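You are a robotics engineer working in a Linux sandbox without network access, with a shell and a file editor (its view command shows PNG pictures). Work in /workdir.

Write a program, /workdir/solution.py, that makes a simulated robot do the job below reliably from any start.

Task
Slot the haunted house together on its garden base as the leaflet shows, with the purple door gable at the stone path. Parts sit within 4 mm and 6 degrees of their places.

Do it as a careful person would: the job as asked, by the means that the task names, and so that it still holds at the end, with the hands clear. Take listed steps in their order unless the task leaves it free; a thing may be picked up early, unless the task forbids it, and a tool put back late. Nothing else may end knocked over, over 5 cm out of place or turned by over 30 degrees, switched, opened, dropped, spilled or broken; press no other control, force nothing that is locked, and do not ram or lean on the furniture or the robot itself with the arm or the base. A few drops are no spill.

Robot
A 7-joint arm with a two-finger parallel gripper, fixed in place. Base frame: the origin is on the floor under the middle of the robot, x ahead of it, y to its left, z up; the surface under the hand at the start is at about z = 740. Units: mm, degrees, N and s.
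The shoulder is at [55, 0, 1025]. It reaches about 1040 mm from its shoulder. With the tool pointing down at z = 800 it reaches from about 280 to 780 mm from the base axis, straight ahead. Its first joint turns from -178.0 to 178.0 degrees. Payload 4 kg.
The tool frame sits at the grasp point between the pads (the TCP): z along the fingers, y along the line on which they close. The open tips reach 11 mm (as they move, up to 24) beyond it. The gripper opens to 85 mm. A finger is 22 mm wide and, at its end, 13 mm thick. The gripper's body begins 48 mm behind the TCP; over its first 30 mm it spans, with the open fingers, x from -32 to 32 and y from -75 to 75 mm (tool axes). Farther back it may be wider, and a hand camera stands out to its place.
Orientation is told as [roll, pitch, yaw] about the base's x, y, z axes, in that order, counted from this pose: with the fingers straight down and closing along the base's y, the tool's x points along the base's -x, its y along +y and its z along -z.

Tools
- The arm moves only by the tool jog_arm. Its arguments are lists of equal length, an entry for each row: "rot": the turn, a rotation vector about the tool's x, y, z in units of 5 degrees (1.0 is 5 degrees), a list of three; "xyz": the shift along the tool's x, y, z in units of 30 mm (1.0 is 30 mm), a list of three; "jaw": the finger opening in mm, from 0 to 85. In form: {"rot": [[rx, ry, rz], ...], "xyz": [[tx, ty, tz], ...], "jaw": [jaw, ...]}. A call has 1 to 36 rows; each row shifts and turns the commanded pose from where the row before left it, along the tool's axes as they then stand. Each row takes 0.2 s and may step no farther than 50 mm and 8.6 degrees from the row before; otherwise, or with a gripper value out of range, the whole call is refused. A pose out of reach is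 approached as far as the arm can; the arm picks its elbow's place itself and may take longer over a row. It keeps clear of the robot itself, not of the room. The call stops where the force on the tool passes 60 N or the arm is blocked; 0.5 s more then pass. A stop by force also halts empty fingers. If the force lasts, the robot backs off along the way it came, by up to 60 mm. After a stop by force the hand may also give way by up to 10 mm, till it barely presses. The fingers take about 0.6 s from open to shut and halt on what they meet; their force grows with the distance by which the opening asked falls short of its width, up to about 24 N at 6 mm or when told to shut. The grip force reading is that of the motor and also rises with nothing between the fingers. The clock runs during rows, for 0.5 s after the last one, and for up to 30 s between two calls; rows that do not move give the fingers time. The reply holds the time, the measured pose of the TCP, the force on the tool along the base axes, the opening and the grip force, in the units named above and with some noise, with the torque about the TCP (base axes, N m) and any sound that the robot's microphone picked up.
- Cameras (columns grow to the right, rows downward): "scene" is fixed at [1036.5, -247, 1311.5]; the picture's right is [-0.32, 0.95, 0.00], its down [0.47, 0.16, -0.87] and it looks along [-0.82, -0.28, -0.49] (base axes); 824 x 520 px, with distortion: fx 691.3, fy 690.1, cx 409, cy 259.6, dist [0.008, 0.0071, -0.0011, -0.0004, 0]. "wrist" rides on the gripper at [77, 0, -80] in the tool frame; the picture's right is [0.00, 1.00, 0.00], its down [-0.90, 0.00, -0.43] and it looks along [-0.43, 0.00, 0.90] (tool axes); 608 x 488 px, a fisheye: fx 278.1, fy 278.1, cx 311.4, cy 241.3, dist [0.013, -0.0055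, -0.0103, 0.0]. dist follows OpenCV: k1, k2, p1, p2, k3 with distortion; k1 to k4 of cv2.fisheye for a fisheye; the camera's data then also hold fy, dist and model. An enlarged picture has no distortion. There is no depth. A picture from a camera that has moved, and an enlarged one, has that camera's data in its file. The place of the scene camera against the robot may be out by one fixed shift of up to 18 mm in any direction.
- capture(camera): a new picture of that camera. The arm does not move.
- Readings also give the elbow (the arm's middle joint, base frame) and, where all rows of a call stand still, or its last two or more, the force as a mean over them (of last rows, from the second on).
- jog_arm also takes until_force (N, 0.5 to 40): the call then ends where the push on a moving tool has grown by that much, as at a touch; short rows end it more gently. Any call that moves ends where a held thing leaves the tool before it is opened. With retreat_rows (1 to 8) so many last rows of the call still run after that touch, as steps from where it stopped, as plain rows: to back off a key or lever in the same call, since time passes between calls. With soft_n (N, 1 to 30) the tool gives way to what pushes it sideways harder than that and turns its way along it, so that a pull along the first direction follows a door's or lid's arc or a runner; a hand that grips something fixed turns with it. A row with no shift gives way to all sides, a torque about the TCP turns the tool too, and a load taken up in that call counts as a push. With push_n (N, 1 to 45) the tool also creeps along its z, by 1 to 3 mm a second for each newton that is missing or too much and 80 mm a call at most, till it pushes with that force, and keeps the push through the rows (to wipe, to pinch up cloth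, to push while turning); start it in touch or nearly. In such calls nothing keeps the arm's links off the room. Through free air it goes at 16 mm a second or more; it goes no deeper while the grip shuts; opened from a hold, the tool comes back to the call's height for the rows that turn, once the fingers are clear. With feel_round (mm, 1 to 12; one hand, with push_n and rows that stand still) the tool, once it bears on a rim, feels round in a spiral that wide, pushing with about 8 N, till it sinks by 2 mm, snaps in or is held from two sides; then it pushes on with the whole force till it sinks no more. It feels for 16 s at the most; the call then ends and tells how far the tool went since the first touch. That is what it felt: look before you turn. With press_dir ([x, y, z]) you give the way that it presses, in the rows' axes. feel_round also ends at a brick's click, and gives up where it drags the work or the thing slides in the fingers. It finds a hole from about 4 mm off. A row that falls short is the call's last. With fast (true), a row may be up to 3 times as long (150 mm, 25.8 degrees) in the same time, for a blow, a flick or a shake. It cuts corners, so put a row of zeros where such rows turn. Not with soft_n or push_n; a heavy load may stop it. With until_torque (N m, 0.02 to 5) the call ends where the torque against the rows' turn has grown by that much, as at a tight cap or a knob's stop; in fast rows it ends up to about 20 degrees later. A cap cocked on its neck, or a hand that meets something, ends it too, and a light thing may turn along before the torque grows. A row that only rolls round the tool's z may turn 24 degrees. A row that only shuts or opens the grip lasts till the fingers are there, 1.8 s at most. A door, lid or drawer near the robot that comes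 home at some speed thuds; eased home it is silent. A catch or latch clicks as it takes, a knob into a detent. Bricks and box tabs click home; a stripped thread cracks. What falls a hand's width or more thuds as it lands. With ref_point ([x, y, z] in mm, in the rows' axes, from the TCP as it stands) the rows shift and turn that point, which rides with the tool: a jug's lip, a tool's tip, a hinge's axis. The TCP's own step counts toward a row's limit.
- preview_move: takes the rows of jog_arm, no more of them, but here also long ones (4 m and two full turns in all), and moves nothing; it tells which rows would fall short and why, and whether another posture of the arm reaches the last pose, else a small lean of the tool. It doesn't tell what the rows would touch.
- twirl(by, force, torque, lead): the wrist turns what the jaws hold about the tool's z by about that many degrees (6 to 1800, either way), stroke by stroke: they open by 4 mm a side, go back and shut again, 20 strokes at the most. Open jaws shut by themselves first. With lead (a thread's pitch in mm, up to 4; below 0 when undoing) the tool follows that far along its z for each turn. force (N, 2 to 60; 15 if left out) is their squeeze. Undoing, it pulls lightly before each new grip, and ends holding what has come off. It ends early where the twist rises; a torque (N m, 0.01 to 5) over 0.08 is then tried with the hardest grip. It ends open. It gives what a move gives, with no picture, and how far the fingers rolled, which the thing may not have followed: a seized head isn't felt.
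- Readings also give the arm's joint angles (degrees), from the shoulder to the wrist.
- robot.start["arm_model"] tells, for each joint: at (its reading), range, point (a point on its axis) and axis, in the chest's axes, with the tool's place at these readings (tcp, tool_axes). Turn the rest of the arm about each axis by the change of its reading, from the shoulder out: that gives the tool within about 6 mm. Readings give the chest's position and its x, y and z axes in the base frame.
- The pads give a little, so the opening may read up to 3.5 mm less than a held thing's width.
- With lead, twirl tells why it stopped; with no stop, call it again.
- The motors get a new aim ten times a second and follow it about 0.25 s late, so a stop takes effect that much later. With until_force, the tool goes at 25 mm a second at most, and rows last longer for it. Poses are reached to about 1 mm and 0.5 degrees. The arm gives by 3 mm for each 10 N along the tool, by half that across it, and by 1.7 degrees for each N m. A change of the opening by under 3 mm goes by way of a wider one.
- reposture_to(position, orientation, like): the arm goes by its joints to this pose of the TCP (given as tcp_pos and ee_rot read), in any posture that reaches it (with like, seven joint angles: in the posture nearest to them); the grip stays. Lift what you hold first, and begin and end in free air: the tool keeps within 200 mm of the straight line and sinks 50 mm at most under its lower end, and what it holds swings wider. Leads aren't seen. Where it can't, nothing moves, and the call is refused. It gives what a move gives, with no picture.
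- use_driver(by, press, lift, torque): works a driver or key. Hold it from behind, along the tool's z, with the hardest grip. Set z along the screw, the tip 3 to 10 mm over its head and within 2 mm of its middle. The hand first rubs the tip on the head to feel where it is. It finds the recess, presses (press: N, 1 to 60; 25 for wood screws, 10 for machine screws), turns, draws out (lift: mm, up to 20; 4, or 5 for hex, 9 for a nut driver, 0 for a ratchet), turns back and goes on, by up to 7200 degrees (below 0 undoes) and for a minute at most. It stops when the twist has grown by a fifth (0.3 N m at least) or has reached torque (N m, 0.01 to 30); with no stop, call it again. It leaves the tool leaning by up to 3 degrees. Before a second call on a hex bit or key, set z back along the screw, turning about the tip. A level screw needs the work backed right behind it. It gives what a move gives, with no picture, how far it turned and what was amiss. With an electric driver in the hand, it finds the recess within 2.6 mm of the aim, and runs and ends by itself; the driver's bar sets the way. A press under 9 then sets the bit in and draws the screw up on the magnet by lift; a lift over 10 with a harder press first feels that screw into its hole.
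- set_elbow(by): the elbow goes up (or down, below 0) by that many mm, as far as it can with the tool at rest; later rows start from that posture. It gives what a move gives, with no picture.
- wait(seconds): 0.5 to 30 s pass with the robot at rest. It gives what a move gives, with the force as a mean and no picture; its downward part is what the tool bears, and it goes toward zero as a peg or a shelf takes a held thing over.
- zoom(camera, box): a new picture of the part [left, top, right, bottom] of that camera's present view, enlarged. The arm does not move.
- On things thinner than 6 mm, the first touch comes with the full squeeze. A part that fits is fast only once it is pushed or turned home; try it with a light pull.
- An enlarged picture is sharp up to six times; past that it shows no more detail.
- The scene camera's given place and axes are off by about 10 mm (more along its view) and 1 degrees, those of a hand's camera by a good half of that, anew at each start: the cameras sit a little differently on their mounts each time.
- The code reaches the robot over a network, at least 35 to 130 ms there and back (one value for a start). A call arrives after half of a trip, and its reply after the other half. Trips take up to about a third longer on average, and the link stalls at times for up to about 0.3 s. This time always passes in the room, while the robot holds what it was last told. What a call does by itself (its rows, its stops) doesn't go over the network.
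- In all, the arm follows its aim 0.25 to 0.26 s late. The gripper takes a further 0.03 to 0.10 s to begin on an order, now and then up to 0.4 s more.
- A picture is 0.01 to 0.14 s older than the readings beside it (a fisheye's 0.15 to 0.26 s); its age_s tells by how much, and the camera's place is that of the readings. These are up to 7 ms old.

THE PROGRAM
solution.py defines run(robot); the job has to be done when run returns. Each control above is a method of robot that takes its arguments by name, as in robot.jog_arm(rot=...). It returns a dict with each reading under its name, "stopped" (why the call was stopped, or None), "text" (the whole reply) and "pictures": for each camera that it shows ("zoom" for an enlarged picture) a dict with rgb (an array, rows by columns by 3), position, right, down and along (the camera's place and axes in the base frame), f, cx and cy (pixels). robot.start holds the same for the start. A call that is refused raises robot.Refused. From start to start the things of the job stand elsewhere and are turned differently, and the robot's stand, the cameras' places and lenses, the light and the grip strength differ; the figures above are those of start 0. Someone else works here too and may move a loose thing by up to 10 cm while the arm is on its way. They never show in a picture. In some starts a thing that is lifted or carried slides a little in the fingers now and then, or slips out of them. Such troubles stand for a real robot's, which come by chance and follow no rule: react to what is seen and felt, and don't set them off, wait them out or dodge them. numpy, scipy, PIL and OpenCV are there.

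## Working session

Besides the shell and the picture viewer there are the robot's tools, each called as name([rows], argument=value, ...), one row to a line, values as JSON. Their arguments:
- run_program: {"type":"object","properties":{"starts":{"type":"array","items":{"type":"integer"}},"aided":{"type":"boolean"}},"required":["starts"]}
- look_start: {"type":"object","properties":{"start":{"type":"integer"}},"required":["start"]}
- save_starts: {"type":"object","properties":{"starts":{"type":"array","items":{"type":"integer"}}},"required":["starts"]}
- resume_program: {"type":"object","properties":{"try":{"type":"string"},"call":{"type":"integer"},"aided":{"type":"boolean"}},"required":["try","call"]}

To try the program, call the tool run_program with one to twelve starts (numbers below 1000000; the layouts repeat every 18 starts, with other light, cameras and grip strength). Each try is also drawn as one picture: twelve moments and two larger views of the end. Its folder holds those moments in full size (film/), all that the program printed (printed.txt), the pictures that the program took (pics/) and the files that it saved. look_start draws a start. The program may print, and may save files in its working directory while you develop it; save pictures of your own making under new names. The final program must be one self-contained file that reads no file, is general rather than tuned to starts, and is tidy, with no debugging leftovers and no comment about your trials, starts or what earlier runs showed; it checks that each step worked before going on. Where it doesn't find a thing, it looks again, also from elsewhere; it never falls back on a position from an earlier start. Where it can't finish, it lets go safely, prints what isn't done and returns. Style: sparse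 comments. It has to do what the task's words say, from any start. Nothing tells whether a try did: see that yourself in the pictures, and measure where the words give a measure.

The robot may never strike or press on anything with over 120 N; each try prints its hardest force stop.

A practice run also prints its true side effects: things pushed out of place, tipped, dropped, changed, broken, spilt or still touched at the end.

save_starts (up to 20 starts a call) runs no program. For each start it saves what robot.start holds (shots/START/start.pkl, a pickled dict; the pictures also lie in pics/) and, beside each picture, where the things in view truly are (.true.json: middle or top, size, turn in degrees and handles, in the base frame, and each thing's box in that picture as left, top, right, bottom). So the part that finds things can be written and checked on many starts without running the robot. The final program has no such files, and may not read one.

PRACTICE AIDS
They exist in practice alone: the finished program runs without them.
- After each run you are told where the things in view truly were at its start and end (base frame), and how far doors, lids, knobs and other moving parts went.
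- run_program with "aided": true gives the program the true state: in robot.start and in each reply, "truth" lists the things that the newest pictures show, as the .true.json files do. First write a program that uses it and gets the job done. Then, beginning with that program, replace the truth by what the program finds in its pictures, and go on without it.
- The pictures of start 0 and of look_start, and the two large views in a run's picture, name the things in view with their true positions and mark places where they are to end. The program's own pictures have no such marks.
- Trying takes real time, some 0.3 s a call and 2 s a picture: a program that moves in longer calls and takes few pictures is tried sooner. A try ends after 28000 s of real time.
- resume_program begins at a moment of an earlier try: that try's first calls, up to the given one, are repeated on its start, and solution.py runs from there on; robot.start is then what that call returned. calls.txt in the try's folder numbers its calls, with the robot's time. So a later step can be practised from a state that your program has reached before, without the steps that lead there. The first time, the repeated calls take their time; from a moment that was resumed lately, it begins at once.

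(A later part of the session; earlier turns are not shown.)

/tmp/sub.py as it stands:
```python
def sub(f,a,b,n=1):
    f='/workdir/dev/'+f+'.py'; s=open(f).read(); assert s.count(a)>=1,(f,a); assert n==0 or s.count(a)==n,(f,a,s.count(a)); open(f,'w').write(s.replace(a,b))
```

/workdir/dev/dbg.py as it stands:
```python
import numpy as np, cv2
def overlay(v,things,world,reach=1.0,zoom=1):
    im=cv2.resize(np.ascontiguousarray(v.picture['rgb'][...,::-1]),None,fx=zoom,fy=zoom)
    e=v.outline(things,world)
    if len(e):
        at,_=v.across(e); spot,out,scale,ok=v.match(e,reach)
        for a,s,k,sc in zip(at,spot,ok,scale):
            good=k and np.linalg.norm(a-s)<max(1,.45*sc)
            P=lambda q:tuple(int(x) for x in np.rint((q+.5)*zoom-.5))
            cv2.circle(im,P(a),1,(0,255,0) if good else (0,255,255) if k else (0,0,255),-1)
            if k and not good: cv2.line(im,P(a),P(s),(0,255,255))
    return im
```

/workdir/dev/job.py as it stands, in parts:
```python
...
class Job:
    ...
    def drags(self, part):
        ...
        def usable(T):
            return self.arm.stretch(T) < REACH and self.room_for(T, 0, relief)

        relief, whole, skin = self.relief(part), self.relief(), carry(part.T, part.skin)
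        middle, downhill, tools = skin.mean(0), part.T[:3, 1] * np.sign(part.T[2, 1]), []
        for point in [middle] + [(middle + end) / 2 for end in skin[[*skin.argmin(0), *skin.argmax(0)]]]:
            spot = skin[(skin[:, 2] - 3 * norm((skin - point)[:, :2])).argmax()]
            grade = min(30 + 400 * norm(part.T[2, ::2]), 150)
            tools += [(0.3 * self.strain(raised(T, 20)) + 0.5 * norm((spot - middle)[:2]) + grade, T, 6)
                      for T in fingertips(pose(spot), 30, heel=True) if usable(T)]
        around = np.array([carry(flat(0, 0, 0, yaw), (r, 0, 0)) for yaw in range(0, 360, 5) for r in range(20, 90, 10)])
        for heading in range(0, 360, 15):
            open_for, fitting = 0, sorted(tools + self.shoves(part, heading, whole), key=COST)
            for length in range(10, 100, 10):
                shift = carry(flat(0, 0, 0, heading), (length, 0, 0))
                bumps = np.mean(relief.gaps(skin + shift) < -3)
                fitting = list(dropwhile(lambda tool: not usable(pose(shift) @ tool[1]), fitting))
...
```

```bash
cd /workdir && cat dev/off.py dev/show.py dev/chk.py dev/mk.py && ls runs | tail -20 && grep -n "" runs/036_start262/dbg.txt | tail -60 | cut -c1-220
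```

```text
import sys, json, pickle, glob, types, os
import numpy as np
V=os.environ.get('V',''); src=''.join(open(f'/workdir/dev/{f}.py').read()+'\n' for f in ('vision'+V,'arm','job'))+open('/workdir/dev/tail.py').read().replace('OPTIONS','dict(loud=1)')
exec(src)
from dbg import overlay
print=_print
def rundir(run): return run if '/' in str(run) else sorted(glob.glob(f'/workdir/runs/{run}*'),key=len)[0]
def logof(run):
    d=rundir(run); L=pickle.load(open(d+'/log.pkl','rb'))
    L={e['n']:e for e in L}
    for f in glob.glob(d+'/jpg*.pkl'):
        for n,j in pickle.load(open(f,'rb')): L[n]['jpg']=j
    return L
def jobof(e):
    j=_unpack(pickle.loads(e['state']),types.SimpleNamespace(start=e['last'])); j.arm.can_pass=lambda p:True
    return j
def viewof(e,j=None):
    j=j or jobof(e); st=pickle.loads(e['state'])
    pic=dict(list(e['pic'].values())[0]); pic['rgb']=cv2.imdecode(e['jpg'][0],1)[...,::-1].copy()
    return View(pic,j.wrist,hand_shape(st['T'],st['opening']))
"""show.py run n n ... [run n ...]: pictures with the model as believed just after each"""
import sys; sys.path.insert(0,'/workdir/dev')
from off import *
ims=[]
for a in sys.argv[1:]:
    if not a.isdigit(): L=logof(a); continue
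    n=max(k for k in L if k<=int(a) and L[k]["pic"]); v=viewof(L[n]); j=jobof(L[n+1] if n+1 in L else L[n]); j.arm.now=L[n]['last']
    im=overlay(v,j.world,j.world,1.5)
    f=f'/tmp/o{len(ims)}_{n}.png'; cv2.imwrite(f,im); ims.append(f)
os.system(f'python3 /workdir/dev/mont.py /workdir/dev/m.png {min(3,len(ims))} 608 608 '+' '.join(ims))
"""chk.py < lines 'start | base x y z yaw | door ... ' as pasted from the truth printout"""
import sys,re,numpy as np
SEAT={'window gable':[(-28,56,811)],'door gable':[(-28,-20,811)],'ghost':[(60,-48,778)],'bare tree':[(68,30,796)],'house roof':[(-28,18,860)],'house side':[(-70,18,791),(14,18,791)]}
for line in sys.stdin:
    if not line.strip(): continue
    items=[(m[1].strip(),np.array(eval(m[2])),float(m[3])) for m in re.finditer(r'([a-z ]+) middle (\[[^\]]*\]), turned (-?[\d.]+)',line)]
    _,b,a=[i for i in items if i[0]=='garden base'][0]; c,s=np.cos(np.radians(a)),np.sin(np.radians(a)); worst=(0,''); wa=0; n=0
    for k,p,y in items:
        if k in SEAT:
            d=p-b; q=np.array([c*d[0]+s*d[1],-s*d[0]+c*d[1],p[2]]); e=min(np.linalg.norm(q-t) for t in SEAT[k]); n+=1
            per=180 if k in('house side','house roof') else 360
            da=abs((y-a-(90 if k=='house side' else 0)+per/2)%per-per/2); worst=max(worst,(e,k)); wa=max(wa,da)
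    print(line.split()[0],n,'parts; worst',round(worst[0],1),'mm',worst[1],wa,'deg')
#!/usr/bin/env python3
"""mk.py final | mk.py "dict(...)" [run call]"""
import sys,glob,pickle,zlib,base64,py_compile
src='\n\n'.join(open(f'/workdir/dev/{f}.py').read().strip()+'\n' for f in ('vision','arm','job'))
a=sys.argv[1:]
if a and a[0]=='final': src=''.join(l for l in src.splitlines(True) if '#DEBUG' not in l)
else:
    opt=eval(a[0]) if a else {}
    if len(a)>1:
        d=a[1] if '/' in a[1] else sorted(glob.glob(f'/workdir/runs/{a[1]}*'),key=len)[0]; L={e['n']:e for e in pickle.load(open(d+'/log.pkl','rb'))}
        n=int(a[2]); opt.update(n=n,state=base64.b64encode(zlib.compress(L[n+1]['state'])).decode())
    src+=open('/workdir/dev/tail.py').read().replace('OPTIONS',repr(opt))
open('/workdir/solution.py','w').write(src); py_compile.compile('/workdir/solution.py',doraise=True)
034_start1034
034_start1035
034_start1036
034_start1037
034_start1038
034_start1039
034_start1040
034_start1041
035_start252
035_start253
035_start254
035_start255
035_start256
035_start258
035_start259
035_start261
036_start262
036_start263
036_start264
036_start265
1:[15 22s] calib 0.95 [ 187.9  -659.34  756.06   -0.     -0.    -90.65] [3.87 3.25 8.69 0.31 0.03 0.04] [-1.    0.18 -0.18] [ 0.05 -0.01  0.06]
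2:[15 22s] find rack 0.54 0.74 [  15.6 -545.4  756.1   -0.    -0.  -176.8]
3:[15 22s] find rack 0.49 0.77 [ 410.2 -550.1  756.1    0.     0.   151.2]
4:[15 22s] find roof 0.67 0.74 [ 209.3 -436.2  740.1   -0.    -0.  -168.9]
5:[15 22s] plan ghost cost 51 stage 1>0 on base way 0 4 at [-1. 43.] tilt 8 8 stretch 665 684 twist -157 -7
6:[18 51s]   relocate rack 0.90 [ 0.07 -0.25  0.    0.    0.   -0.11]
7:[20 55s]   relocate rack 0.81 [-0.02 -0.78  0.    0.    0.   -0.07]
8:[21 58s]   at grip False [-0.9  -0.01  0.86  0.1   0.1   0.01] [1.5, -0.2, 0.0]
9:[22 59s]   grip 4.0 23.7 [-0.4, -0.8, 0.6]
10:[23 59s]   hold 0.67 3 [0.35 0.63 0.67] [-0.66  0.37  1.61 -0.15 -0.15 -0.06]
11:[23 59s]      truth: est-true [-0.1 -0.7  1.9] tilt est/true 0.4 0 
12:[25 61s]   hold 0.71 25 [0.35 0.41 0.71 0.69 0.69 0.26 0.28 0.12 0.12 0.11 0.11 0.1  0.09 0.39 0.4  0.66] [-0.17 -0.15 -0.1   0.1   0.04  0.06]
13:[25 61s]      truth: est-true [ 0.2 -0.6  1.6] tilt est/true 0.3 0 
14:[27 70s]     !! 27 heard: thud
15:[27 70s] DROP ghost 1 0.7 [ 186. -688.  905.]
16:[29 72s] Setback: the ghost slipped
17:[39 85s] hunt ghost 0.23+0.53 0.22+0.52 0.21+0.52 0.19+0.49 0.23+0.49 0.25+0.49 0.19+0.49 0.32+0.48 0.10+0.53 0.08+0.53 0.08+0.53
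18:[39 85s] hunt ghost 0.15+0.46 0.15+0.44 0.13+0.44 0.17+0.43 0.13+0.43 0.16+0.43 0.16+0.42 0.15+0.41
19:[39 85s] hunt ghost 0.22+0.34 0.24+0.34 0.21+0.33 0.22+0.32 0.21+0.32 0.13+0.31 0.18+0.30 0.20+0.30
20:[51 124s] hunt ghost 0.18+0.19 0.19+0.18 0.16+0.17 0.22+0.17 0.22+0.17 0.15+0.17 0.17+0.17 0.21+0.17 0.00+0.19 0.16+0.19 0.00+0.19
21:[51 124s] hunt ghost 0.35+0.16 0.31+0.16 0.21+0.16 0.29+0.16 0.19+0.15 0.25+0.15 0.20+0.15 0.26+0.15
22:[51 124s] inspect ghost 0.29 [  47.5 -625.2  740.5] [[0.05, -0.88, 0.47], [-1.0, -0.03, 0.05]]
23:[51 124s]      truth: est-true [  2.8 -88.  142. ] tilt est/true 87.1 80 <<<<<
24:[59 166s] hunt ghost 0.31+0.35 0.32+0.34 0.19+0.34 0.17+0.34 0.16+0.33 0.17+0.33 0.29+0.33 0.25+0.32 0.00+0.35 0.00+0.35 0.00+0.35
25:[59 166s] hunt ghost 0.19+0.32 0.20+0.32 0.20+0.30 0.19+0.30 0.22+0.29 0.19+0.29 0.19+0.29 0.16+0.27
26:[59 166s] hunt ghost 0.23+0.25 0.20+0.24 0.28+0.23 0.30+0.23 0.13+0.23 0.19+0.23 0.23+0.22 0.29+0.22
27:[59 166s] hunt ghost 0.30+0.24 0.25+0.24 0.21+0.23 0.23+0.22 0.25+0.22 0.29+0.21 0.19+0.21 0.29+0.21
28:[71 205s] hunt ghost 0.16+0.23 0.17+0.22 0.12+0.22 0.18+0.21 0.20+0.21 0.19+0.21 0.16+0.20 0.16+0.19 0.42+0.23 0.12+0.23 0.00+0.23
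29:[71 205s] hunt ghost 0.16+0.18 0.12+0.17 0.18+0.17 0.18+0.17 0.16+0.16 0.15+0.16 0.19+0.16 0.19+0.16
30:[71 205s] inspect ghost 0.27 [  27.5 -628.2  741.1] [[-0.15, -0.85, 0.5], [0.87, 0.12, 0.47]]
31:[71 205s]      truth: est-true [  86.4  -51.  -153.8] tilt est/true 61.8 80 <<<<<
32:[83 242s] hunt ghost 0.14+0.22 0.18+0.22 0.16+0.21 0.21+0.21 0.17+0.21 0.17+0.21 0.12+0.21 0.14+0.21 0.17+0.22 0.11+0.22 0.00+0.22
33:[83 242s] hunt ghost 0.19+0.18 0.17+0.17 0.14+0.17 0.17+0.17 0.22+0.16 0.18+0.16 0.17+0.15 0.19+0.15
34:[83 242s] inspect ghost 0.13 [  37.9 -631.5  763.7] [[0.07, -0.54, -0.84], [1.0, -0.0, 0.09]]
35:[83 242s]      truth: est-true [ -53.8  -36.1 -156.8] tilt est/true 84.8 80 <<<<<
36:[91 288s] hunt ghost 0.00+0.43 0.00+0.43 0.45+0.42 0.00+0.42 0.45+0.41 0.39+0.40 0.00+0.40 0.00+0.40 0.52+0.43 0.00+0.43 0.16+0.43
37:[91 288s] hunt ghost 0.23+0.37 0.59+0.37 0.00+0.37 0.42+0.36 0.52+0.36 0.59+0.35 0.00+0.35 0.39+0.35
38:[103 321s] hunt ghost 0.21+0.19 0.16+0.19 0.16+0.19 0.17+0.19 0.17+0.19 0.19+0.18 0.19+0.18 0.13+0.18 0.49+0.19 0.11+0.19 0.00+0.19
39:[103 321s] hunt ghost 0.18+0.19 0.16+0.18 0.19+0.17 0.21+0.17 0.17+0.17 0.16+0.17 0.14+0.16 0.16+0.16
40:[103 321s] inspect ghost 0.12 [  32.5 -622.8  741. ] [[-0.68, 0.22, -0.7], [0.73, 0.34, -0.59]]
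41:[103 321s]      truth: est-true [-70.6 151.3 -70.5] tilt est/true 126.5 80 <<<<<
42:[115 358s] hunt ghost 0.32+0.26 0.29+0.25 0.28+0.25 0.40+0.24 0.34+0.24 0.28+0.24 0.33+0.22 0.22+0.21 0.27+0.26 0.08+0.26 0.00+0.26
43:[115 358s] hunt ghost 0.25+0.12 0.32+0.08 0.17+0.08 0.26+0.08 0.37+0.07 0.22+0.06 0.23+0.06 0.17+0.06
44:[115 358s] inspect ghost 0.29 [ 366.5 -824.2  769.5] [[-0.63, 0.77, 0.08], [0.53, 0.35, 0.77]]
45:[115 358s]      truth: est-true [  34.1 -207.9   40.6] tilt est/true 39.2 80 <<<<<
46:[115 358s] DROP gave up ghost
47:[115 358s] Setback: the ghost was not found again
48:[117 391s] The house is together.
```

```bash
cd /workdir && python3 - <<'E'
exec(open('/tmp/sub.py').read())
sub('job',"grade, T, 6)","grade, T, 3)")
E
sed -n 1,330p dev/vision.py
```

```text
"""Slots the haunted house together on its garden base.

Models of the base, racks and parts are fitted to the wrist camera's pictures before every
grasp and every insertion. Each part is lowered by feel and checked once it is let go; one
that slips or falls is found again, brought into a pose that can be held, and set in anew.
"""
from collections import namedtuple
from functools import cache
from itertools import dropwhile, product
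from operator import itemgetter

import cv2
import numpy as np
from scipy.ndimage import gaussian_filter, map_coordinates
from scipy.spatial.transform import Rotation


# ---------------------------------------------------------------- poses

def pose(at=(0, 0, 0), turn=(0, 0, 0)):
    T = np.eye(4)
    T[:3, :3] = Rotation.from_rotvec(turn, degrees=True).as_matrix()
    T[:3, 3] = at
    return T


def flat(x, y, z, yaw=0):
    return pose((x, y, z), (0, 0, yaw))


def carry(T, points):
    return np.asarray(points, float) @ T[:3, :3].T + T[:3, 3]


def inv(T):
    return np.linalg.inv(T)


def turn_of(T):
    return Rotation.from_matrix(T[:3, :3]).as_rotvec(degrees=True)


def vector_of(T):
    return np.r_[T[:3, 3], turn_of(T)]


def alike(a, b):
    change = vector_of(inv(a) @ b)
    return norm(change[:3]) < 6 and norm(change[3:]) < 4


def bearing(v):
    return np.degrees(np.arctan2(v[1], v[0]))


def raised(T, height):
    return pose((0, 0, height)) @ T


def wrap(angle):
    return (angle + 180) % 360 - 180


def norm(v):
    return np.linalg.norm(v, axis=-1)


# ---------------------------------------------------------------- the kit

def tint(rgb):
    """Log colour as two chroma values and a brightness."""
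    r, g, b = np.moveaxis(np.log(np.asarray(rgb, np.float32) + 10), -1, 0)
    return np.stack([r - g, b - g, (r + g + b) / 3], -1)


# Two values: as the colour looks on a plate that stands, and on one that lies.
PALETTE = dict(green=[(85, 125, 70)], wood=[(190, 135, 88)], pumpkin=[(225, 100, 45)], stone=[(200, 188, 170)],
               rim=[(38, 32, 22), (76, 62, 50)], slate=[(52, 48, 52)], cap=[(72, 66, 70)], brick=[(115, 45, 30)],
               grey=[(54, 55, 46), (115, 115, 117)], purple=[(48, 33, 52), (100, 73, 131)],
               orange=[(88, 46, 14), (183, 107, 47)], white=[(110, 98, 76), (196, 198, 183)],
               bark=[(41, 28, 15), (82, 65, 52)], yellow=[(118, 103, 30), (200, 190, 75)],
               black=[(25, 22, 16), (43, 41, 40)])
COLOUR = {name: i for i, name in enumerate(PALETTE)}
SHEEN = 45
TINTS = tint([(shades[0], shades[-1], np.add(shades[-1], SHEEN)) for shades in PALETTE.values()])
SPREAD = np.array([0.13, 0.18, 0.45], np.float32)
UPRIGHT = pose(turn=(90, 0, 0))


def mirrored(half):
    return np.array(half + [(-x, y) for x, y in half[::-1] if x], float)


def rounded(a, b, r):
    return np.array([((a - r) * sx + r * np.cos(t), (b - r) * sy + r * np.sin(t))
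                     for k, (sx, sy) in enumerate([(1, 1), (-1, 1), (-1, -1), (1, -1)])
                     for t in np.radians(90 * k + np.arange(4) * 30)])


def oblong(x0, x1, y0, y1):
    return np.array([(x0, y0), (x1, y0), (x1, y1), (x0, y1)], float)


def within(outline, points):
    a, b = outline, np.roll(outline, -1, 0)
    x, y = points[:, :1], points[:, 1:2]
    rise = np.where(b[:, 1] == a[:, 1], 1e-9, b[:, 1] - a[:, 1])
    cut = ((a[:, 1] > y) != (b[:, 1] > y)) & (x < a[:, 0] + (y - a[:, 1]) * (b[:, 0] - a[:, 0]) / rise)
    return cut.sum(1) % 2 == 1


def grid(outline, step, inset=4):
    low, high = outline.min(0), outline.max(0)
    xs, ys = (np.linspace(a + inset, b - inset, int((b - a) / step) + 1) for a, b in zip(low, high))
    points = np.array([(x, y) for x in xs for y in ys])
    return points[within(outline, points)]


class Prism:
    """An anticlockwise outline drawn out from low to high along the z of its frame."""

    def __init__(self, outline, low, high, face=None, rim=None, frame=np.eye(4), holes=(), step=3.0):
        self.outline, self.low, self.high, self.face, self.rim, self.frame = outline, low, high, face, rim, frame
        rows, up = [], np.array([0, 0, 1.0])
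        for loop in [outline] + [hole[::-1] for hole in holes]:
            sides = np.roll(loop, -1, 0) - loop
            headings = np.array([bearing(side) for side in sides])
            bends = abs(wrap(headings - np.roll(headings, 1)))
            for a, b, *ends in zip(loop, loop + sides, bends, np.roll(bends, -1)):
                length = norm(b - a)
                along = np.r_[(b - a) / length, 0]
                out = np.cross(along, up)
                n = int(round(length / step)) if length > 2 else 0
                for k in range(n):
                    for z, sign in ((low, -1), (high, 1)):
                        p = np.r_[a + (b - a) * (k + 0.5) / n, z]
                        if face:
                            rows.append([*p, *along, *-out, *up * sign, COLOUR[face], 8])
                        if rim:
                            rows.append([*p, *along, *-up * sign, *out, COLOUR[rim], high - low])
                n = max(3, int((high - low) / step)) if rim else 0
                for k in range(n):
                    for end, sign, bend in zip((a, b), (1, -1), ends):
                        p = np.r_[end, low + (high - low) * (k + 1) / (n + 1)]
                        if bend > 32:
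                            rows.append([*p, *up, *along * sign, *out, COLOUR[rim], length])
        # A row: point, tangent, way into its surface, that surface's normal, colour and breadth.
        self.edges = placed(frame, np.array(rows, float).reshape(-1, 14))

    def skin(self):
        rim = np.vstack([np.linspace(a, b, int(norm(b - a) / 3) + 2) for a, b in zip(self.outline, np.roll(self.outline, -1, 0))])
        layers = [(grid(self.outline, 3, 1), z) for z in (self.low, self.high)]
        layers += [(rim, z) for z in np.linspace(self.low, self.high, int((self.high - self.low) / 4.1) + 2)]
        return carry(self.frame, np.vstack([np.c_[points, np.full(len(points), z)] for points, z in layers]))

    def tiles(self, size):
        """Rows of point, normal times area, and colour that cover the coloured surfaces."""
        rows, depth, loop = [], self.high - self.low, np.vstack([self.outline, self.outline[:1]])
        if self.face:
            points = grid(self.outline, size, min(size / 3, 5))
            area = cv2.contourArea(self.outline.astype(np.float32)) / len(points)
            rows += [(*p, z, 0, 0, sign * area, COLOUR[self.face]) for p in points
                     for z, sign in ((self.low, -1), (self.high, 1))]
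        if self.rim:
            way = np.r_[0, np.cumsum(norm(np.diff(loop, axis=0)))]
            stops, n = np.linspace(0, way[-1], 2 * max(int(way[-1] / size), 8) + 1), int(depth / size) + 1
            ring = np.c_[np.interp(stops, way, loop[:, 0]), np.interp(stops, way, loop[:, 1])]
            rows += [(*p, self.low + depth * (k + 0.5) / n, dy, -dx, 0, COLOUR[self.rim])
                     for p, (dx, dy) in zip(ring[1::2], np.diff(ring[::2], axis=0) * depth / n) for k in range(n)]
        rows = np.array(rows)
        return np.c_[carry(self.frame, rows[:, :3]), rows[:, 3:6] @ self.frame[:3, :3].T, rows[:, 6]]

    def hides(self, T, points, eye):
        back = inv(T @ self.frame)
        p = carry(back, points)
        ray = carry(back, eye) - p
        rise = np.where(abs(ray[:, 2]) < 1e-6, 1e-6, ray[:, 2])
        t = np.sort(np.c_[self.low - p[:, 2], self.high - p[:, 2]] / rise[:, None], 1).clip(0, 1)
        some = np.flatnonzero(t[:, 1] > t[:, 0])
        start = p[some, :2] + t[some, :1] * ray[some, :2]
        span = ((t[some, 1:] - t[some, :1]) * ray[some, :2])[:, None]
        side = np.roll(self.outline, -1, 0) - self.outline
        gap = self.outline - start[:, None]
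        det = span[..., 0] * side[:, 1] - span[..., 1] * side[:, 0] + 1e-12
        u = (gap[..., 0] * side[:, 1] - gap[..., 1] * side[:, 0]) / det
        v = (gap[..., 0] * span[..., 1] - gap[..., 1] * span[..., 0]) / det
        hidden = np.zeros(len(p), bool)
        hidden[some] = ((u > 0) & (u < 1) & (v > 0) & (v < 1)).any(1) | within(self.outline, start)
        return hidden


def placed(T, edges):
    moved = edges.copy()
    moved[:, :12] = (edges[:, :12].reshape(-1, 4, 3) @ T[:3, :3].T).reshape(-1, 12)
    moved[:, :3] += T[:3, 3]
    return moved


def plate(half, colour):
    return [Prism(mirrored(half), -2, 2, colour, 'rim', UPRIGHT, step=2.5)]


def tab(w):
    return [(w - 2.1, -11.5), (w, -9.2), (w, 0)]


GABLE = tab(20) + [(55, 0), (55, 62), (47, 70.7), (44.3, 66), (44.3, 35), (39.7, 35), (39.7, 75.7), (37.5, 81.1), (0, 122)]
SIDE = [(33, 0), (35.6, 6), (35.6, 35.4), (40.4, 35.4), (40.4, 6), (43, 0), (51, 0), (51, 70)]
GHOST = tab(11) + [(17, 0), (15.7, 21.7), (22, 28), (23, 33), (20, 34), (15.2, 31.6), (14.2, 44.2), (12.6, 48.2),
                   (10, 51.6), (5.5, 54.5), (0, 55.6)]
TREE = tab(11) + [(14, 0), (7, 12.2), (6.6, 35.5), (20, 47), (26, 64), (24, 65), (17, 51.1), (6.5, 44), (6.2, 60),
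                  (18, 77), (17, 81), (6.1, 68.3), (6, 76), (0, 92)]
ROOF = [(0, 66.1), (60.6, 0), (62.8, 2.1), (0, 70.5), (-62.8, 2.1), (-60.6, 0)]
SLOTS = {'window gable': (-28, 56, 20), 'door gable': (-28, -20, 20), 'ghost': (60, -48, 11), 'tree': (68, 30, 11)}
# What is printed on the plates: colour, middle and half size.
PRINTS = {'window gable': [('yellow', 0, 55, 12, 16)],
          'door gable': [('yellow', -23, 55, 7, 9), ('yellow', 23, 55, 7, 9), ('yellow', 0, 83, 9, 9), ('black', 0, 21, 12, 21)],
          'side': [('yellow', -16, 40, 9, 12), ('yellow', 16, 40, 9, 12)],
          'ghost': [('black', -5.5, 41, 3, 4), ('black', 5.5, 41, 3, 4), ('black', 0, 31, 3, 4)]}
THICK, PLAY = 16.0, 0.8

SHAPES = {
    'base': [Prism(rounded(100, 75, 10), -THICK, 0, 'green',
                   holes=[oblong(x - w - 1.5, x + w + 1.5, y - 3.4, y + 3.4) for x, y, w in SLOTS.values()])],
    'rack': [Prism(rounded(61, 95, 6), -THICK, 0, 'wood', step=4)],
    'window gable': plate(GABLE, 'grey'),
    'door gable': plate(GABLE, 'purple'),
    'side': plate(SIDE, 'orange'),
    'ghost': plate(GHOST, 'white'),
    'tree': plate(TREE, 'bark'),
    'roof': [Prism(np.array(ROOF), -52, 52, None, 'slate', UPRIGHT),
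             Prism(oblong(-9, 9, -9, 9), 61, 94.8, None, 'brick'),
             Prism(oblong(-10, 10, -10, 10), 94.8, 97.3, 'cap')],
}


class Thing:
    """A body whose pose is kept relative to whatever it stands in."""

    def __init__(self, kind, local, parent=None):
        self.kind, self.local, self.parent = kind, local, parent
        self.prisms = SHAPES[kind]
        self.corners = np.vstack([carry(p.frame, np.c_[p.outline, np.full(len(p.outline), z)])
                                  for p in self.prisms for z in (p.low, p.high)])
        self.middle = (self.corners.min(0) + self.corners.max(0)) / 2
        self.skin = np.vstack([prism.skin() for prism in self.prisms])

    @property
    def T(self):
        return self.parent.T @ self.local if self.parent else self.local

    @property
    def hinge(self):
        """A level frame in the middle of the thing."""
        return pose(carry(self.T, self.middle))

    def put(self, T, parent):
        self.local, self.parent = (inv(parent.T) @ T if parent else T), parent


class Relief:
    """The height of the highest thing over each spot of the table."""

    def __init__(self, things, centre, floor):
        self.corner, self.map = centre[:2] - 700, np.full((700, 700), floor, np.float32)
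        for thing in things:
            points = carry(thing.T, thing.skin)
            np.maximum.at(self.map, self.cells(points), points[:, 2])
        self.map = cv2.dilate(self.map, np.ones((3, 3)))

    def cells(self, points):
        return tuple(np.moveaxis(((points[..., :2] - self.corner) / 2).astype(int).clip(0, 699), -1, 0))

    def gaps(self, points):
        return points[..., 2] - self.map[self.cells(points)]


def tip_of(opening):
    return 25 - 13 * (opening / 85) ** 2


def hand_shape(tool, opening):
    """The fingers and the palm as blocks that hide things."""
    gap, tip = opening / 2, tip_of(opening)
    blocks = [Prism(oblong(-34, 34, -75, 75), -120, -46)]
    for near, far, x, z in ((0.2, 9, 12.5, tip), (5, 19, 15, tip - 3), (4, 42, 21, tip - 24)):
        blocks += [Prism(oblong(-x, x, gap + near, gap + far), -50, z),
                   Prism(oblong(-x, x, -gap - far, -gap - near), -50, z)]
    return [(block, tool) for block in blocks]


@cache
def hand_points(opening):
    """Points that fill the fingers, knuckles, palm, camera and wrist, in the tool's frame."""
    gap, tip, span = opening / 2, tip_of(opening), min(opening / 2 + 46, 75)
    boxes = [((-11, 11), (gap, gap + 12), (-20, tip)), ((-11, 11), (-gap - 12, -gap), (-20, tip)),
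             ((-20, 20), (-span, span), (-60, -20)), ((-29, 29), (-40, 40), (-80, -48)),
             ((35, 95), (-45, 45), (-95, -70)), ((-45, 45), (-30, 30), (-250, -100))]
    return np.vstack([np.stack(np.meshgrid(*(np.linspace(a, b, 2 + int((b - a) / 8)) for a, b in box)), -1).reshape(-1, 3)
                      for box in boxes])


# ---------------------------------------------------------------- seeing

class Camera:
    def __init__(self):
        self.mount = np.eye(4)
        self.cast = np.zeros(3, np.float32)


class View:
    def __init__(self, picture, camera, blockers=()):
        self.picture, self.camera, self.blockers = picture, camera, list(blockers)
        self.rgb = picture['rgb'].astype(np.float32)
        self.size = np.array(self.rgb.shape[1::-1])
        self.given = np.eye(4)
        axes = np.stack([picture['right'], picture['down'], picture['along']], 1)
        self.given[:3, :3] = Rotation.from_matrix(axes).as_matrix()
        self.given[:3, 3] = picture['position']

    @property
    def T(self):
        return self.given @ self.camera.mount

    def project(self, points, T=None):
        pic = self.picture
        q = carry(inv(self.T if T is None else T), points)
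        xy = q[..., :2] / np.maximum(q[..., 2:], 1e-3)
        r2 = (xy ** 2).sum(-1, keepdims=True) + 1e-12
        if pic.get('model') == 'fisheye':
```

```bash
cd /workdir && sed -n 330,640p dev/vision.py
```

```text
        if pic.get('model') == 'fisheye':
            a = np.arctan(np.sqrt(r2))
            xy = xy * a * (1 + sum(k * a ** (2 * i + 2) for i, k in enumerate(pic['dist']))) / np.sqrt(r2)
            xy = np.where(a > 1.1, 99, xy)
        elif 'dist' in pic:
            k1, k2 = pic['dist'][:2]
            xy = xy * (1 + k1 * np.minimum(r2, 1) + k2 * np.minimum(r2, 1) ** 2)
        return xy * (pic['f'], pic.get('fy', pic['f'])) + (pic['cx'], pic['cy'])

    def shows(self, uv, border=1):
        return ((uv > border) & (uv < self.size - 1 - border)).all(-1)

    def sample(self, uv, blur=0):
        rgb = cv2.GaussianBlur(self.rgb, (0, 0), blur) if blur else self.rgb
        return np.stack([map_coordinates(rgb[..., c], [uv[..., 1], uv[..., 0]], order=1, mode='nearest')
                         for c in range(3)], -1)

    def unlike(self, rgb, colour, shiny=False):
        dull, bright = np.moveaxis(TINTS[colour], -2, 0)[shiny:shiny + 2]
        off, span = (tint(rgb) - self.camera.cast - dull) / SPREAD, (bright - dull) / SPREAD
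        shade = ((off * span).sum(-1) / ((span ** 2).sum(-1) + 1e-6)).clip(0, 1)
        return ((off - shade[..., None] * span) ** 2).sum(-1)

    def covered(self, things):
        """The pixels that show the hand or these things."""
        mask = np.zeros(self.rgb.shape[:2], np.uint8)
        for prism, T in self.blockers + [(p, thing.T) for thing in things for p in thing.prisms]:
            uv = self.project(carry(T, prism.skin()))
            mask[tuple(uv[self.shows(uv)].astype(int).T[::-1])] = 1
        return cv2.morphologyEx(mask, cv2.MORPH_CLOSE, np.ones((9, 9))) > 0

    def clear(self, points, world):
        """Which points nothing hides."""
        free = np.ones(len(points), bool)
        for prism, T in self.blockers + [(p, thing.T) for thing in world for p in thing.prisms]:
            free[free] = ~prism.hides(T, points[free], self.T[:3, 3])
        return free

    def outline(self, things, world):
        """The edge samples of these things that ought to show."""
        e = np.vstack([placed(thing.T, prism.edges) for thing in things for prism in thing.prisms])
        sight = self.T[:3, 3] - e[:, :3]
        e = e[((sight * e[:, 9:12]).sum(1) > 0.03 * norm(sight)) & self.shows(self.project(e[:, :3]), 6)]
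        at, across = self.across(e)
        breadth = -((self.project(e[:, :3] + e[:, 6:9] * e[:, 13:]) - at) * across).sum(1)
        e = e[breadth > 4]
        return e[self.clear(e[:, :3] + 0.05 * e[:, 9:12] + 0.3 * e[:, 6:9], world)]

    def across(self, edges):
        """Where edge samples fall in the picture, and the way out of their surfaces."""
        at = self.project(edges[:, :3])
        along = self.project(edges[:, :3] + 0.5 * edges[:, 3:6]) - at
        out = np.c_[along[:, 1], -along[:, 0]] / (norm(along)[:, None] + 1e-9)
        inward = self.project(edges[:, :3] + 0.5 * edges[:, 6:9]) - at
        return at, out * -np.sign((out * inward).sum(1))[:, None]

    def profile(self, edges, at, out, span, step):
        """Along each sample's normal: the offsets (pixels) of steps out of its colour, and their worth."""
        n = int(span / step) + 5
        s = np.arange(-n, n + 1) * step
        rgb = self.sample(at[:, None] + s[None, :, None] * out[:, None], max(0.7, 0.6 * step))
        slope = norm(rgb[:, 2:] - rgb[:, :-2])
        level = norm(rgb[:, 2:] + rgb[:, :-2]) / 2 + 25
        unlike = self.unlike(rgb, edges[:, 12].astype(int)[:, None])
        inner, outer = unlike[:, :-6], unlike[:, 6:]
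        a, b, c = slope[:, 1:-3], slope[:, 2:-2], slope[:, 3:-1]
        contrast = b / level[:, 2:-2]
        worth = contrast / (contrast + 0.15) * np.exp(-inner / 8) * np.where(outer > inner + 1, 1, 0.5)
        worth *= (b >= a) & (b > c) & (contrast > 0.04)
        return s[3:-3] + step * np.clip((a - c) / np.minimum(2 * (a - 2 * b + c), -1e-6), -0.5, 0.5), worth

    def scale(self, edges):
        return self.picture['f'] / norm(edges[:, :3] - self.T[:3, 3])

    def match(self, edges, reach):
        """For each sample, where within reach (mm) its surface's colour ends."""
        (at, out), scale = self.across(edges), self.scale(edges)
        span = np.maximum(reach * scale, 1.5)[:, None]
        s, worth = self.profile(edges, at, out, span.max(), max(0.75, np.median(span) / 14))
        worth *= np.exp(-0.4 * (s / span) ** 2) * (abs(s) <= span + 0.4)
        best = np.arange(len(edges)), worth.argmax(1)
        return at + s[best][:, None] * out, out, scale, worth[best] > 0.1


def family(thing, world):
    return [t for t in world if thing in (t, t.parent)]


def vote(views, thing, world, spread):
    """Shifts and turns a thing over the table, by up to spread, to where its edges have most support."""
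    hinge, nudges = thing.hinge, np.diag([spread, spread, 0.6 * spread])
    line = np.linspace(-1, 1, 21)
    grid = np.stack(np.meshgrid(line, line, line), -1).reshape(-1, 3)
    support = -0.01 * norm(grid)
    for view in views:
        edges = view.outline(family(thing, world), world)
        if len(edges) < 12:
            continue
        at, out = view.across(edges)
        points = carry(inv(hinge), edges[:, :3])
        rates = np.array([((view.project(carry(hinge @ flat(x, y, 0, yaw), points)) - at) * out).sum(1) * 20
                          for x, y, yaw in nudges / 20])
        step = max(0.75, 0.3 * np.median(view.scale(edges)))
        _, worth = view.profile(edges, at, out, min(abs(rates).sum(0).max(), 150), step)
        width = np.maximum(0.04 * norm(rates.T) / step, 1)[:, None]
        worth = np.max([np.roll(worth, k, 1) * np.exp(-0.5 * (k / width) ** 2) for k in range(-6, 7)], 0)
        for row, rate in zip(worth, rates.T):
            support += np.interp(grid @ rate / step, np.arange(len(row)) - len(row) // 2, row, 0, 0)
    x, y, yaw = grid[support.argmax()] @ nudges
    thing.put(hinge @ flat(x, y, 0, yaw) @ inv(hinge) @ thing.T, thing.parent)


def fit(views, thing, world, slack, reaches, hinge=None, with_mount=False, within=0.45):
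    """Fits a thing's pose, and its parts with it, to the edges in these views.

    slack is how far it may be off along and about the axes of hinge. Returns the
    share of the edges that were found within so many mm of where the fit puts them.
    """
    group, hinge = family(thing, world), thing.hinge if hinge is None else hinge
    camera, first, first_mount = views[0].camera, inv(hinge) @ thing.T, views[0].camera.mount
    slack = np.r_[slack, [8, 8, 8, 1.5, 1.5, 1.5] if with_mount else np.zeros(6)]
    free, own = np.flatnonzero(slack), np.concatenate([prism.edges[:, 12] for prism in thing.prisms])
    x, share = np.zeros(12), 0.0
    for reach in reaches:
        sights, notes, total = [], [], 0.1
        for view in views:
            edges = view.outline(group, world)
            if len(edges):
                spot, out, scale, ok = view.match(edges, reach)
                # Edges that run one way in a picture count about as much as those that run the other way.
                upright, mine = abs(out[:, 0]) > abs(out[:, 1]), np.isin(edges[:, 12], own)
                weight = np.where(mine, 1, 0.3)
                weight /= np.where(upright, weight[upright].sum(), weight[~upright].sum()) + 12
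                total += weight.sum()
                sights.append((view, carry(inv(thing.T), edges[ok, :3]), spot[ok], out[ok]))
                notes += list(np.c_[scale, weight, np.where(mine, 0.1, PLAY)][ok])
        if len(notes) < 12:
            return 0.0
        scale, weight, play = np.transpose(notes)

        def misses(x):
            T, mount = hinge @ pose(x[:3], x[3:6]) @ first, first_mount @ pose(x[6:9], x[9:])
            return np.concatenate([((v.project(carry(T, p), v.given @ mount if with_mount else None) - spot)
                                    * out).sum(1) for v, p, spot, out in sights])

        for soft in (0.6, 0.3, 0.2, 0.15):
            miss = misses(x)
            J = np.stack([(misses(x + 0.01 * np.eye(12)[k]) - miss) / 0.01 for k in free], 1)
            width = np.maximum(np.maximum(soft * reach, play) * scale, 0.5)
            w = 30 * weight / (0.5 + (play * scale) ** 2) / (1 + (miss / width) ** 2) ** 2
            H = J.T @ (J * w[:, None]) + np.diag(slack[free] ** -2.0)
            x[free] -= np.linalg.solve(H, J.T @ (w * miss) + x[free] / slack[free] ** 2)
        thing.put(hinge @ pose(x[:3], x[3:6]) @ first, thing.parent)
        camera.mount = first_mount @ pose(x[6:9], x[9:])
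        share = (weight / (1 + (misses(x) / np.maximum(np.maximum(within, play) * scale, 1.0)) ** 4)).sum() / total
    return share


def patches(kind):
    """Rows of point and colour by which a thing is known from afar; colour -1 - c means anything but c."""
    def ring(a, b, z, colour):
        return [(*p, z, -1 - COLOUR[colour]) for t in np.linspace(-0.9, 0.9, 6)
                for p in ((a, t * b), (-a, t * b), (t * a, b), (t * a, -b))]

    if kind == 'base':
        rows = [(x, y, 0, COLOUR['green']) for x, y in grid(oblong(-97, 97, -72, 72), 24) if x > -10 or y > -15]
        rows += [(x, y, 0, COLOUR['pumpkin']) for x in (-80, -72, -64) for y in (-46, -53)]
        rows += [(x, y, 0, COLOUR['stone']) for x in (-32, -24) for y in (-28, -48, -68)]
        rows += ring(109, 84, 0, 'green')
    elif kind == 'rack':
        rows = [(x, y, 0, COLOUR['wood']) for x, y in grid(oblong(-59, 59, -93, 93), 26)] + ring(71, 105, 0, 'wood')
    elif kind == 'roof':
        rows = [(x, y, 70.7 - 1.09 * abs(x), COLOUR['slate']) for x, y in grid(oblong(-61, 61, -50, 50), 17)]
        rows += [(0, 0, z, COLOUR['brick']) for z in (76, 82)]
        rows += [(x, y, max(2, 70.7 - 1.09 * abs(x)), c) for x, y, _, c in ring(71, 60, 0, 'slate')]
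    else:
        outline, edges = SHAPES[kind][0].outline, SHAPES[kind][0].edges
        colour, step = edges[0, 12], np.sqrt(cv2.contourArea(outline.astype(np.float32)) / 26)
        prints = PRINTS.get(kind, [])
        rows = [(x, 0, z, colour) for x, z in grid(outline, step)
                if not any(abs(x - a) < w + 1 and abs(z - b) < h + 1 for _, a, b, w, h in prints)]
        rows += [(a + u * w, 0, b + v * h, COLOUR[ink]) for ink, a, b, w, h in prints
                 for u, v in oblong(-0.45, 0.45, -0.45, 0.45)]
        halo = (edges[:, :3] - 6 * edges[:, 6:9])[(edges[:, 12] == colour) & (edges[:, 1] > 0)]
        halo = halo[~within(outline, halo[:, ::2])]
        rows += [(x, 0, z, -1 - colour) for x, _, z in halo[::len(halo) // 20]]
    return np.array(rows, float)


def search(views, rows, centre, z, radius, turn, cell):
    """The level pose near centre at which these patches best match the pictures, and its score."""
    pad, n = int(150 / cell), int(radius / cell)
    line = np.arange(-n - pad, n + pad + 1) * cell
    ground = np.stack(np.meshgrid(line + centre[0], line + centre[1], indexing='ij'), -1)
    keys = [(int(c), 8 * round(h / 8)) for h, c in rows[:, 2:]]
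    spots, likeness, maps = {}, {}, {}
    for colour, h in set(keys):
        plain = max(colour, -1 - colour)
        if h not in spots:
            points = np.dstack([ground, np.full(ground.shape[:2], z + h)])
            spots[h] = [v.project(points).astype(np.float32) for v in views]
        if plain not in likeness:
            likeness[plain] = [cv2.GaussianBlur(np.exp(-v.unlike(v.rgb, plain) / 4), (0, 0), 1.2) for v in views]
        total = sum(cv2.remap(like, uv, None, cv2.INTER_LINEAR) for like, uv in zip(likeness[plain], spots[h]))
        seen = sum(v.shows(uv) for v, uv in zip(views, spots[h]))
        maps[colour, h] = (total / np.maximum(seen, 1) * (1 if colour >= 0 else -1)).astype(np.float32)
    best = (-np.inf, None)
    for yaw in range(-turn, turn, 6):
        score = np.zeros((2 * n + 1, 2 * n + 1), np.float32)
        for key, (i, j, _) in zip(keys, np.rint(carry(flat(0, 0, 0, yaw), rows[:, :3]) / cell).astype(int) + pad):
            score += maps[key][i:i + 2 * n + 1, j:j + 2 * n + 1]
        i, j = np.unravel_index(score.argmax(), score.shape)
        if score[i, j] > best[0]:
            best = (score[i, j], flat(*ground[i + pad, j + pad], z, yaw))
    return best[1], best[0] / (rows[:, 3] >= 0).sum()


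def tiles_of(kind):
    size = np.sqrt(cv2.contourArea(SHAPES[kind][0].outline.astype(np.float32)) / 30) if kind != 'roof' else 24
    rows = np.vstack([prism.tiles(size) for prism in SHAPES[kind]])
    rows[rows[:, 6] == COLOUR['rim'], 3:6] *= 2
    for ink, a, b, w, h in PRINTS.get(kind, []):
        rows = rows[(abs(rows[:, 0] - a) > w + 1) | (abs(rows[:, 2] - b) > h + 1)]
        rows = np.vstack([rows] + [(a + u * w, 2 * side, b + v * h, 0, side * 2 * w * h, 0, COLOUR[ink])
                                   for u, v in ((-0.4, -0.4), (0.4, 0.4)) for side in (-1, 1)])
    return rows


class Evidence:
    """A view made straight, holding for some colours the log odds that a pixel shows them rather than its surroundings."""

    def __init__(self, view, inks, known, centre, radius):
        self.eye, self.back = view.T[:3, 3].astype(np.float32), inv(view.T).astype(np.float32)
        distance = norm(centre - self.eye)
        self.f = float(min(view.picture['f'], 1.8 * distance))
        rays = np.dstack([*np.meshgrid(*[(np.arange(700) - 350) / self.f] * 2), np.ones((700, 700))])
        uv = view.project(carry(view.T, rays)).astype(np.float32)
        rgb = cv2.GaussianBlur(view.rgb, (0, 0), 0.3 * view.picture['f'] / self.f)
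        rgb, covered = (cv2.remap(layer, uv, None, cv2.INTER_LINEAR) for layer in (rgb, view.covered(known).astype(np.float32)))
        free = (1 - 0.8 * covered) * (rgb.max(-1) > 12)
        rays = rays @ view.T[:3, :3].T
        ground = self.eye + rays * (centre[2] - self.eye[2]) / np.minimum(rays[..., 2:], -1e-3)
        shades = tint(rgb) / SPREAD
        bins = tuple(np.moveaxis(((shades - shades.min((0, 1))) * 3).astype(int), -1, 0))
        counts = np.zeros([b.max() + 1 for b in bins])
        np.add.at(counts, bins, free * (0.05 + (norm(ground - centre) < max(radius, 120))))
        common = gaussian_filter(counts / counts.sum() * 27, (0.9, 0.9, 2.5), mode='constant')[bins] + 0.002
        sharp = (rgb.mean(-1) / 60).clip(0.7, 3)
        offs = [np.minimum(view.unlike(rgb, ink), view.unlike(rgb, ink, shiny=True)) for ink in inks]
        odds = [free * np.log(0.2 + 0.1 * sharp * np.exp(-sharp * off) / common).clip(None, 2.5) for off in offs]
        self.layers = [np.array([cv2.GaussianBlur(layer.astype(np.float32), (0, 0), blur * self.f / distance) for layer in odds])
                       for blur in (2.0, 0.6)]

    def at(self, points, inks, level):
        x, y, z = np.moveaxis(points @ self.back[:3, :3].T + self.back[:3, 3], -1, 0)
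        scale = self.f / np.maximum(z, 1)
        u, v = ((w * scale + 350.5).clip(0, 699).astype(np.int32) for w in (x, y))
        return self.layers[level].take((inks * 700 + v) * 700 + u)


def hunt(views, kind, known, relief, centre, radius, decoys):
    """Scores and poses, turned any way, at which a thing explains the pictures and rests on something, away from the decoys."""
    rows, random = tiles_of(kind).astype(np.float32), np.random.default_rng(0)
    inks, which = np.unique(rows[:, 6].astype(int), return_inverse=True)
    which = which.astype(np.int32)
    sights = [Evidence(view, inks, known, centre, radius) for view in views]
    middle, area = rows[:, :3].mean(0), norm(rows[:, 3:6]).sum() / 2 * len(views)
    crest, trough = cv2.dilate(relief.map, np.ones((7, 7))), cv2.erode(relief.map, np.ones((7, 7)))

    def score(turns, places, level):
        turns, places = turns.astype(np.float32), places.astype(np.float32)
        points, total = rows[:, :3] @ turns.swapaxes(1, 2) + places[:, None], 0
        for sight in sights:
            ray = ((sight.eye - places)[:, None] @ turns)[:, 0] - middle
            total += ((ray / norm(ray)[:, None] @ rows[:, 3:6].T).clip(0) * sight.at(points, which, level)).sum(1)
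        cells = relief.cells(points)
        afloat = (points[..., 2] - crest[cells]).min(1) - (14 if kind == 'roof' else 3)
        sunk = (trough[cells] - points[..., 2]).max(1) - 3
        middles = places + turns @ middle
        away, barred = norm((middles - centre)[:, :2]) / radius, sum(norm(middles - decoy) < 40 for decoy in decoys)
        return total / area - 0.03 * (afloat.clip(0) + sunk.clip(0)) - 0.2 * away ** 4 - barred

    spots = centre + random.normal(0, radius / 2, (400000, 3))
    spots[:, 2] = relief.map[relief.cells(spots)] + random.exponential(25, len(spots))
    odds = np.array([sum(sight.at(spots, ink, 1) for sight in sights) for ink in range(len(inks))]).clip(0.01) ** 3
    odds *= np.sqrt(np.bincount(which, norm(rows[:, 3:6])))[:, None]
    ink, spot = np.divmod(random.choice(odds.size, 40000, p=odds.ravel() / odds.sum()), len(spots))
    anchors = ((which == ink[:, None]) + random.random((len(ink), len(rows)))).argmax(1)
    angles = random.uniform(-180, 180, (len(ink), 3))
    angles[::2, 1], angles[::4, 0] = random.choice([0, 90], len(ink) // 2), 0
    turns = Rotation.from_euler('yxz', angles, degrees=True).as_matrix()
    places = spots[spot] - (turns @ rows[anchors, :3, None])[..., 0]
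    for count, level, sizes in ((1000, 0, np.geomspace(9, 3, 70)), (300, 1, np.geomspace(5, 0.7, 220))):
        scores = score(turns, places, level)
        keep = scores.argsort()[-count:]
        turns, places, scores = turns[keep], places[keep], scores[keep]
        for size in sizes:
            tried = Rotation.from_rotvec(random.normal(0, 1.8 * size, (count, 3)), degrees=True).as_matrix() @ turns
            there = places + (turns - tried) @ middle + random.normal(0, 0.6 * size, places.shape)
            new = score(tried, there, level)
            better = new > scores
            turns[better], places[better], scores[better] = tried[better], there[better], new[better]
    found, marks = [], []
    for k in scores.argsort()[::-1]:
        T = pose(places[k], Rotation.from_matrix(turns[k]).as_rotvec(degrees=True))
        mark = carry(T, [middle, middle + (0, 0, 30)])
        if len(found) < 8 and all(norm(mark - other).max() > 12 for other in marks):
            found.append((scores[k], T))
            marks.append(mark)
    return found
```

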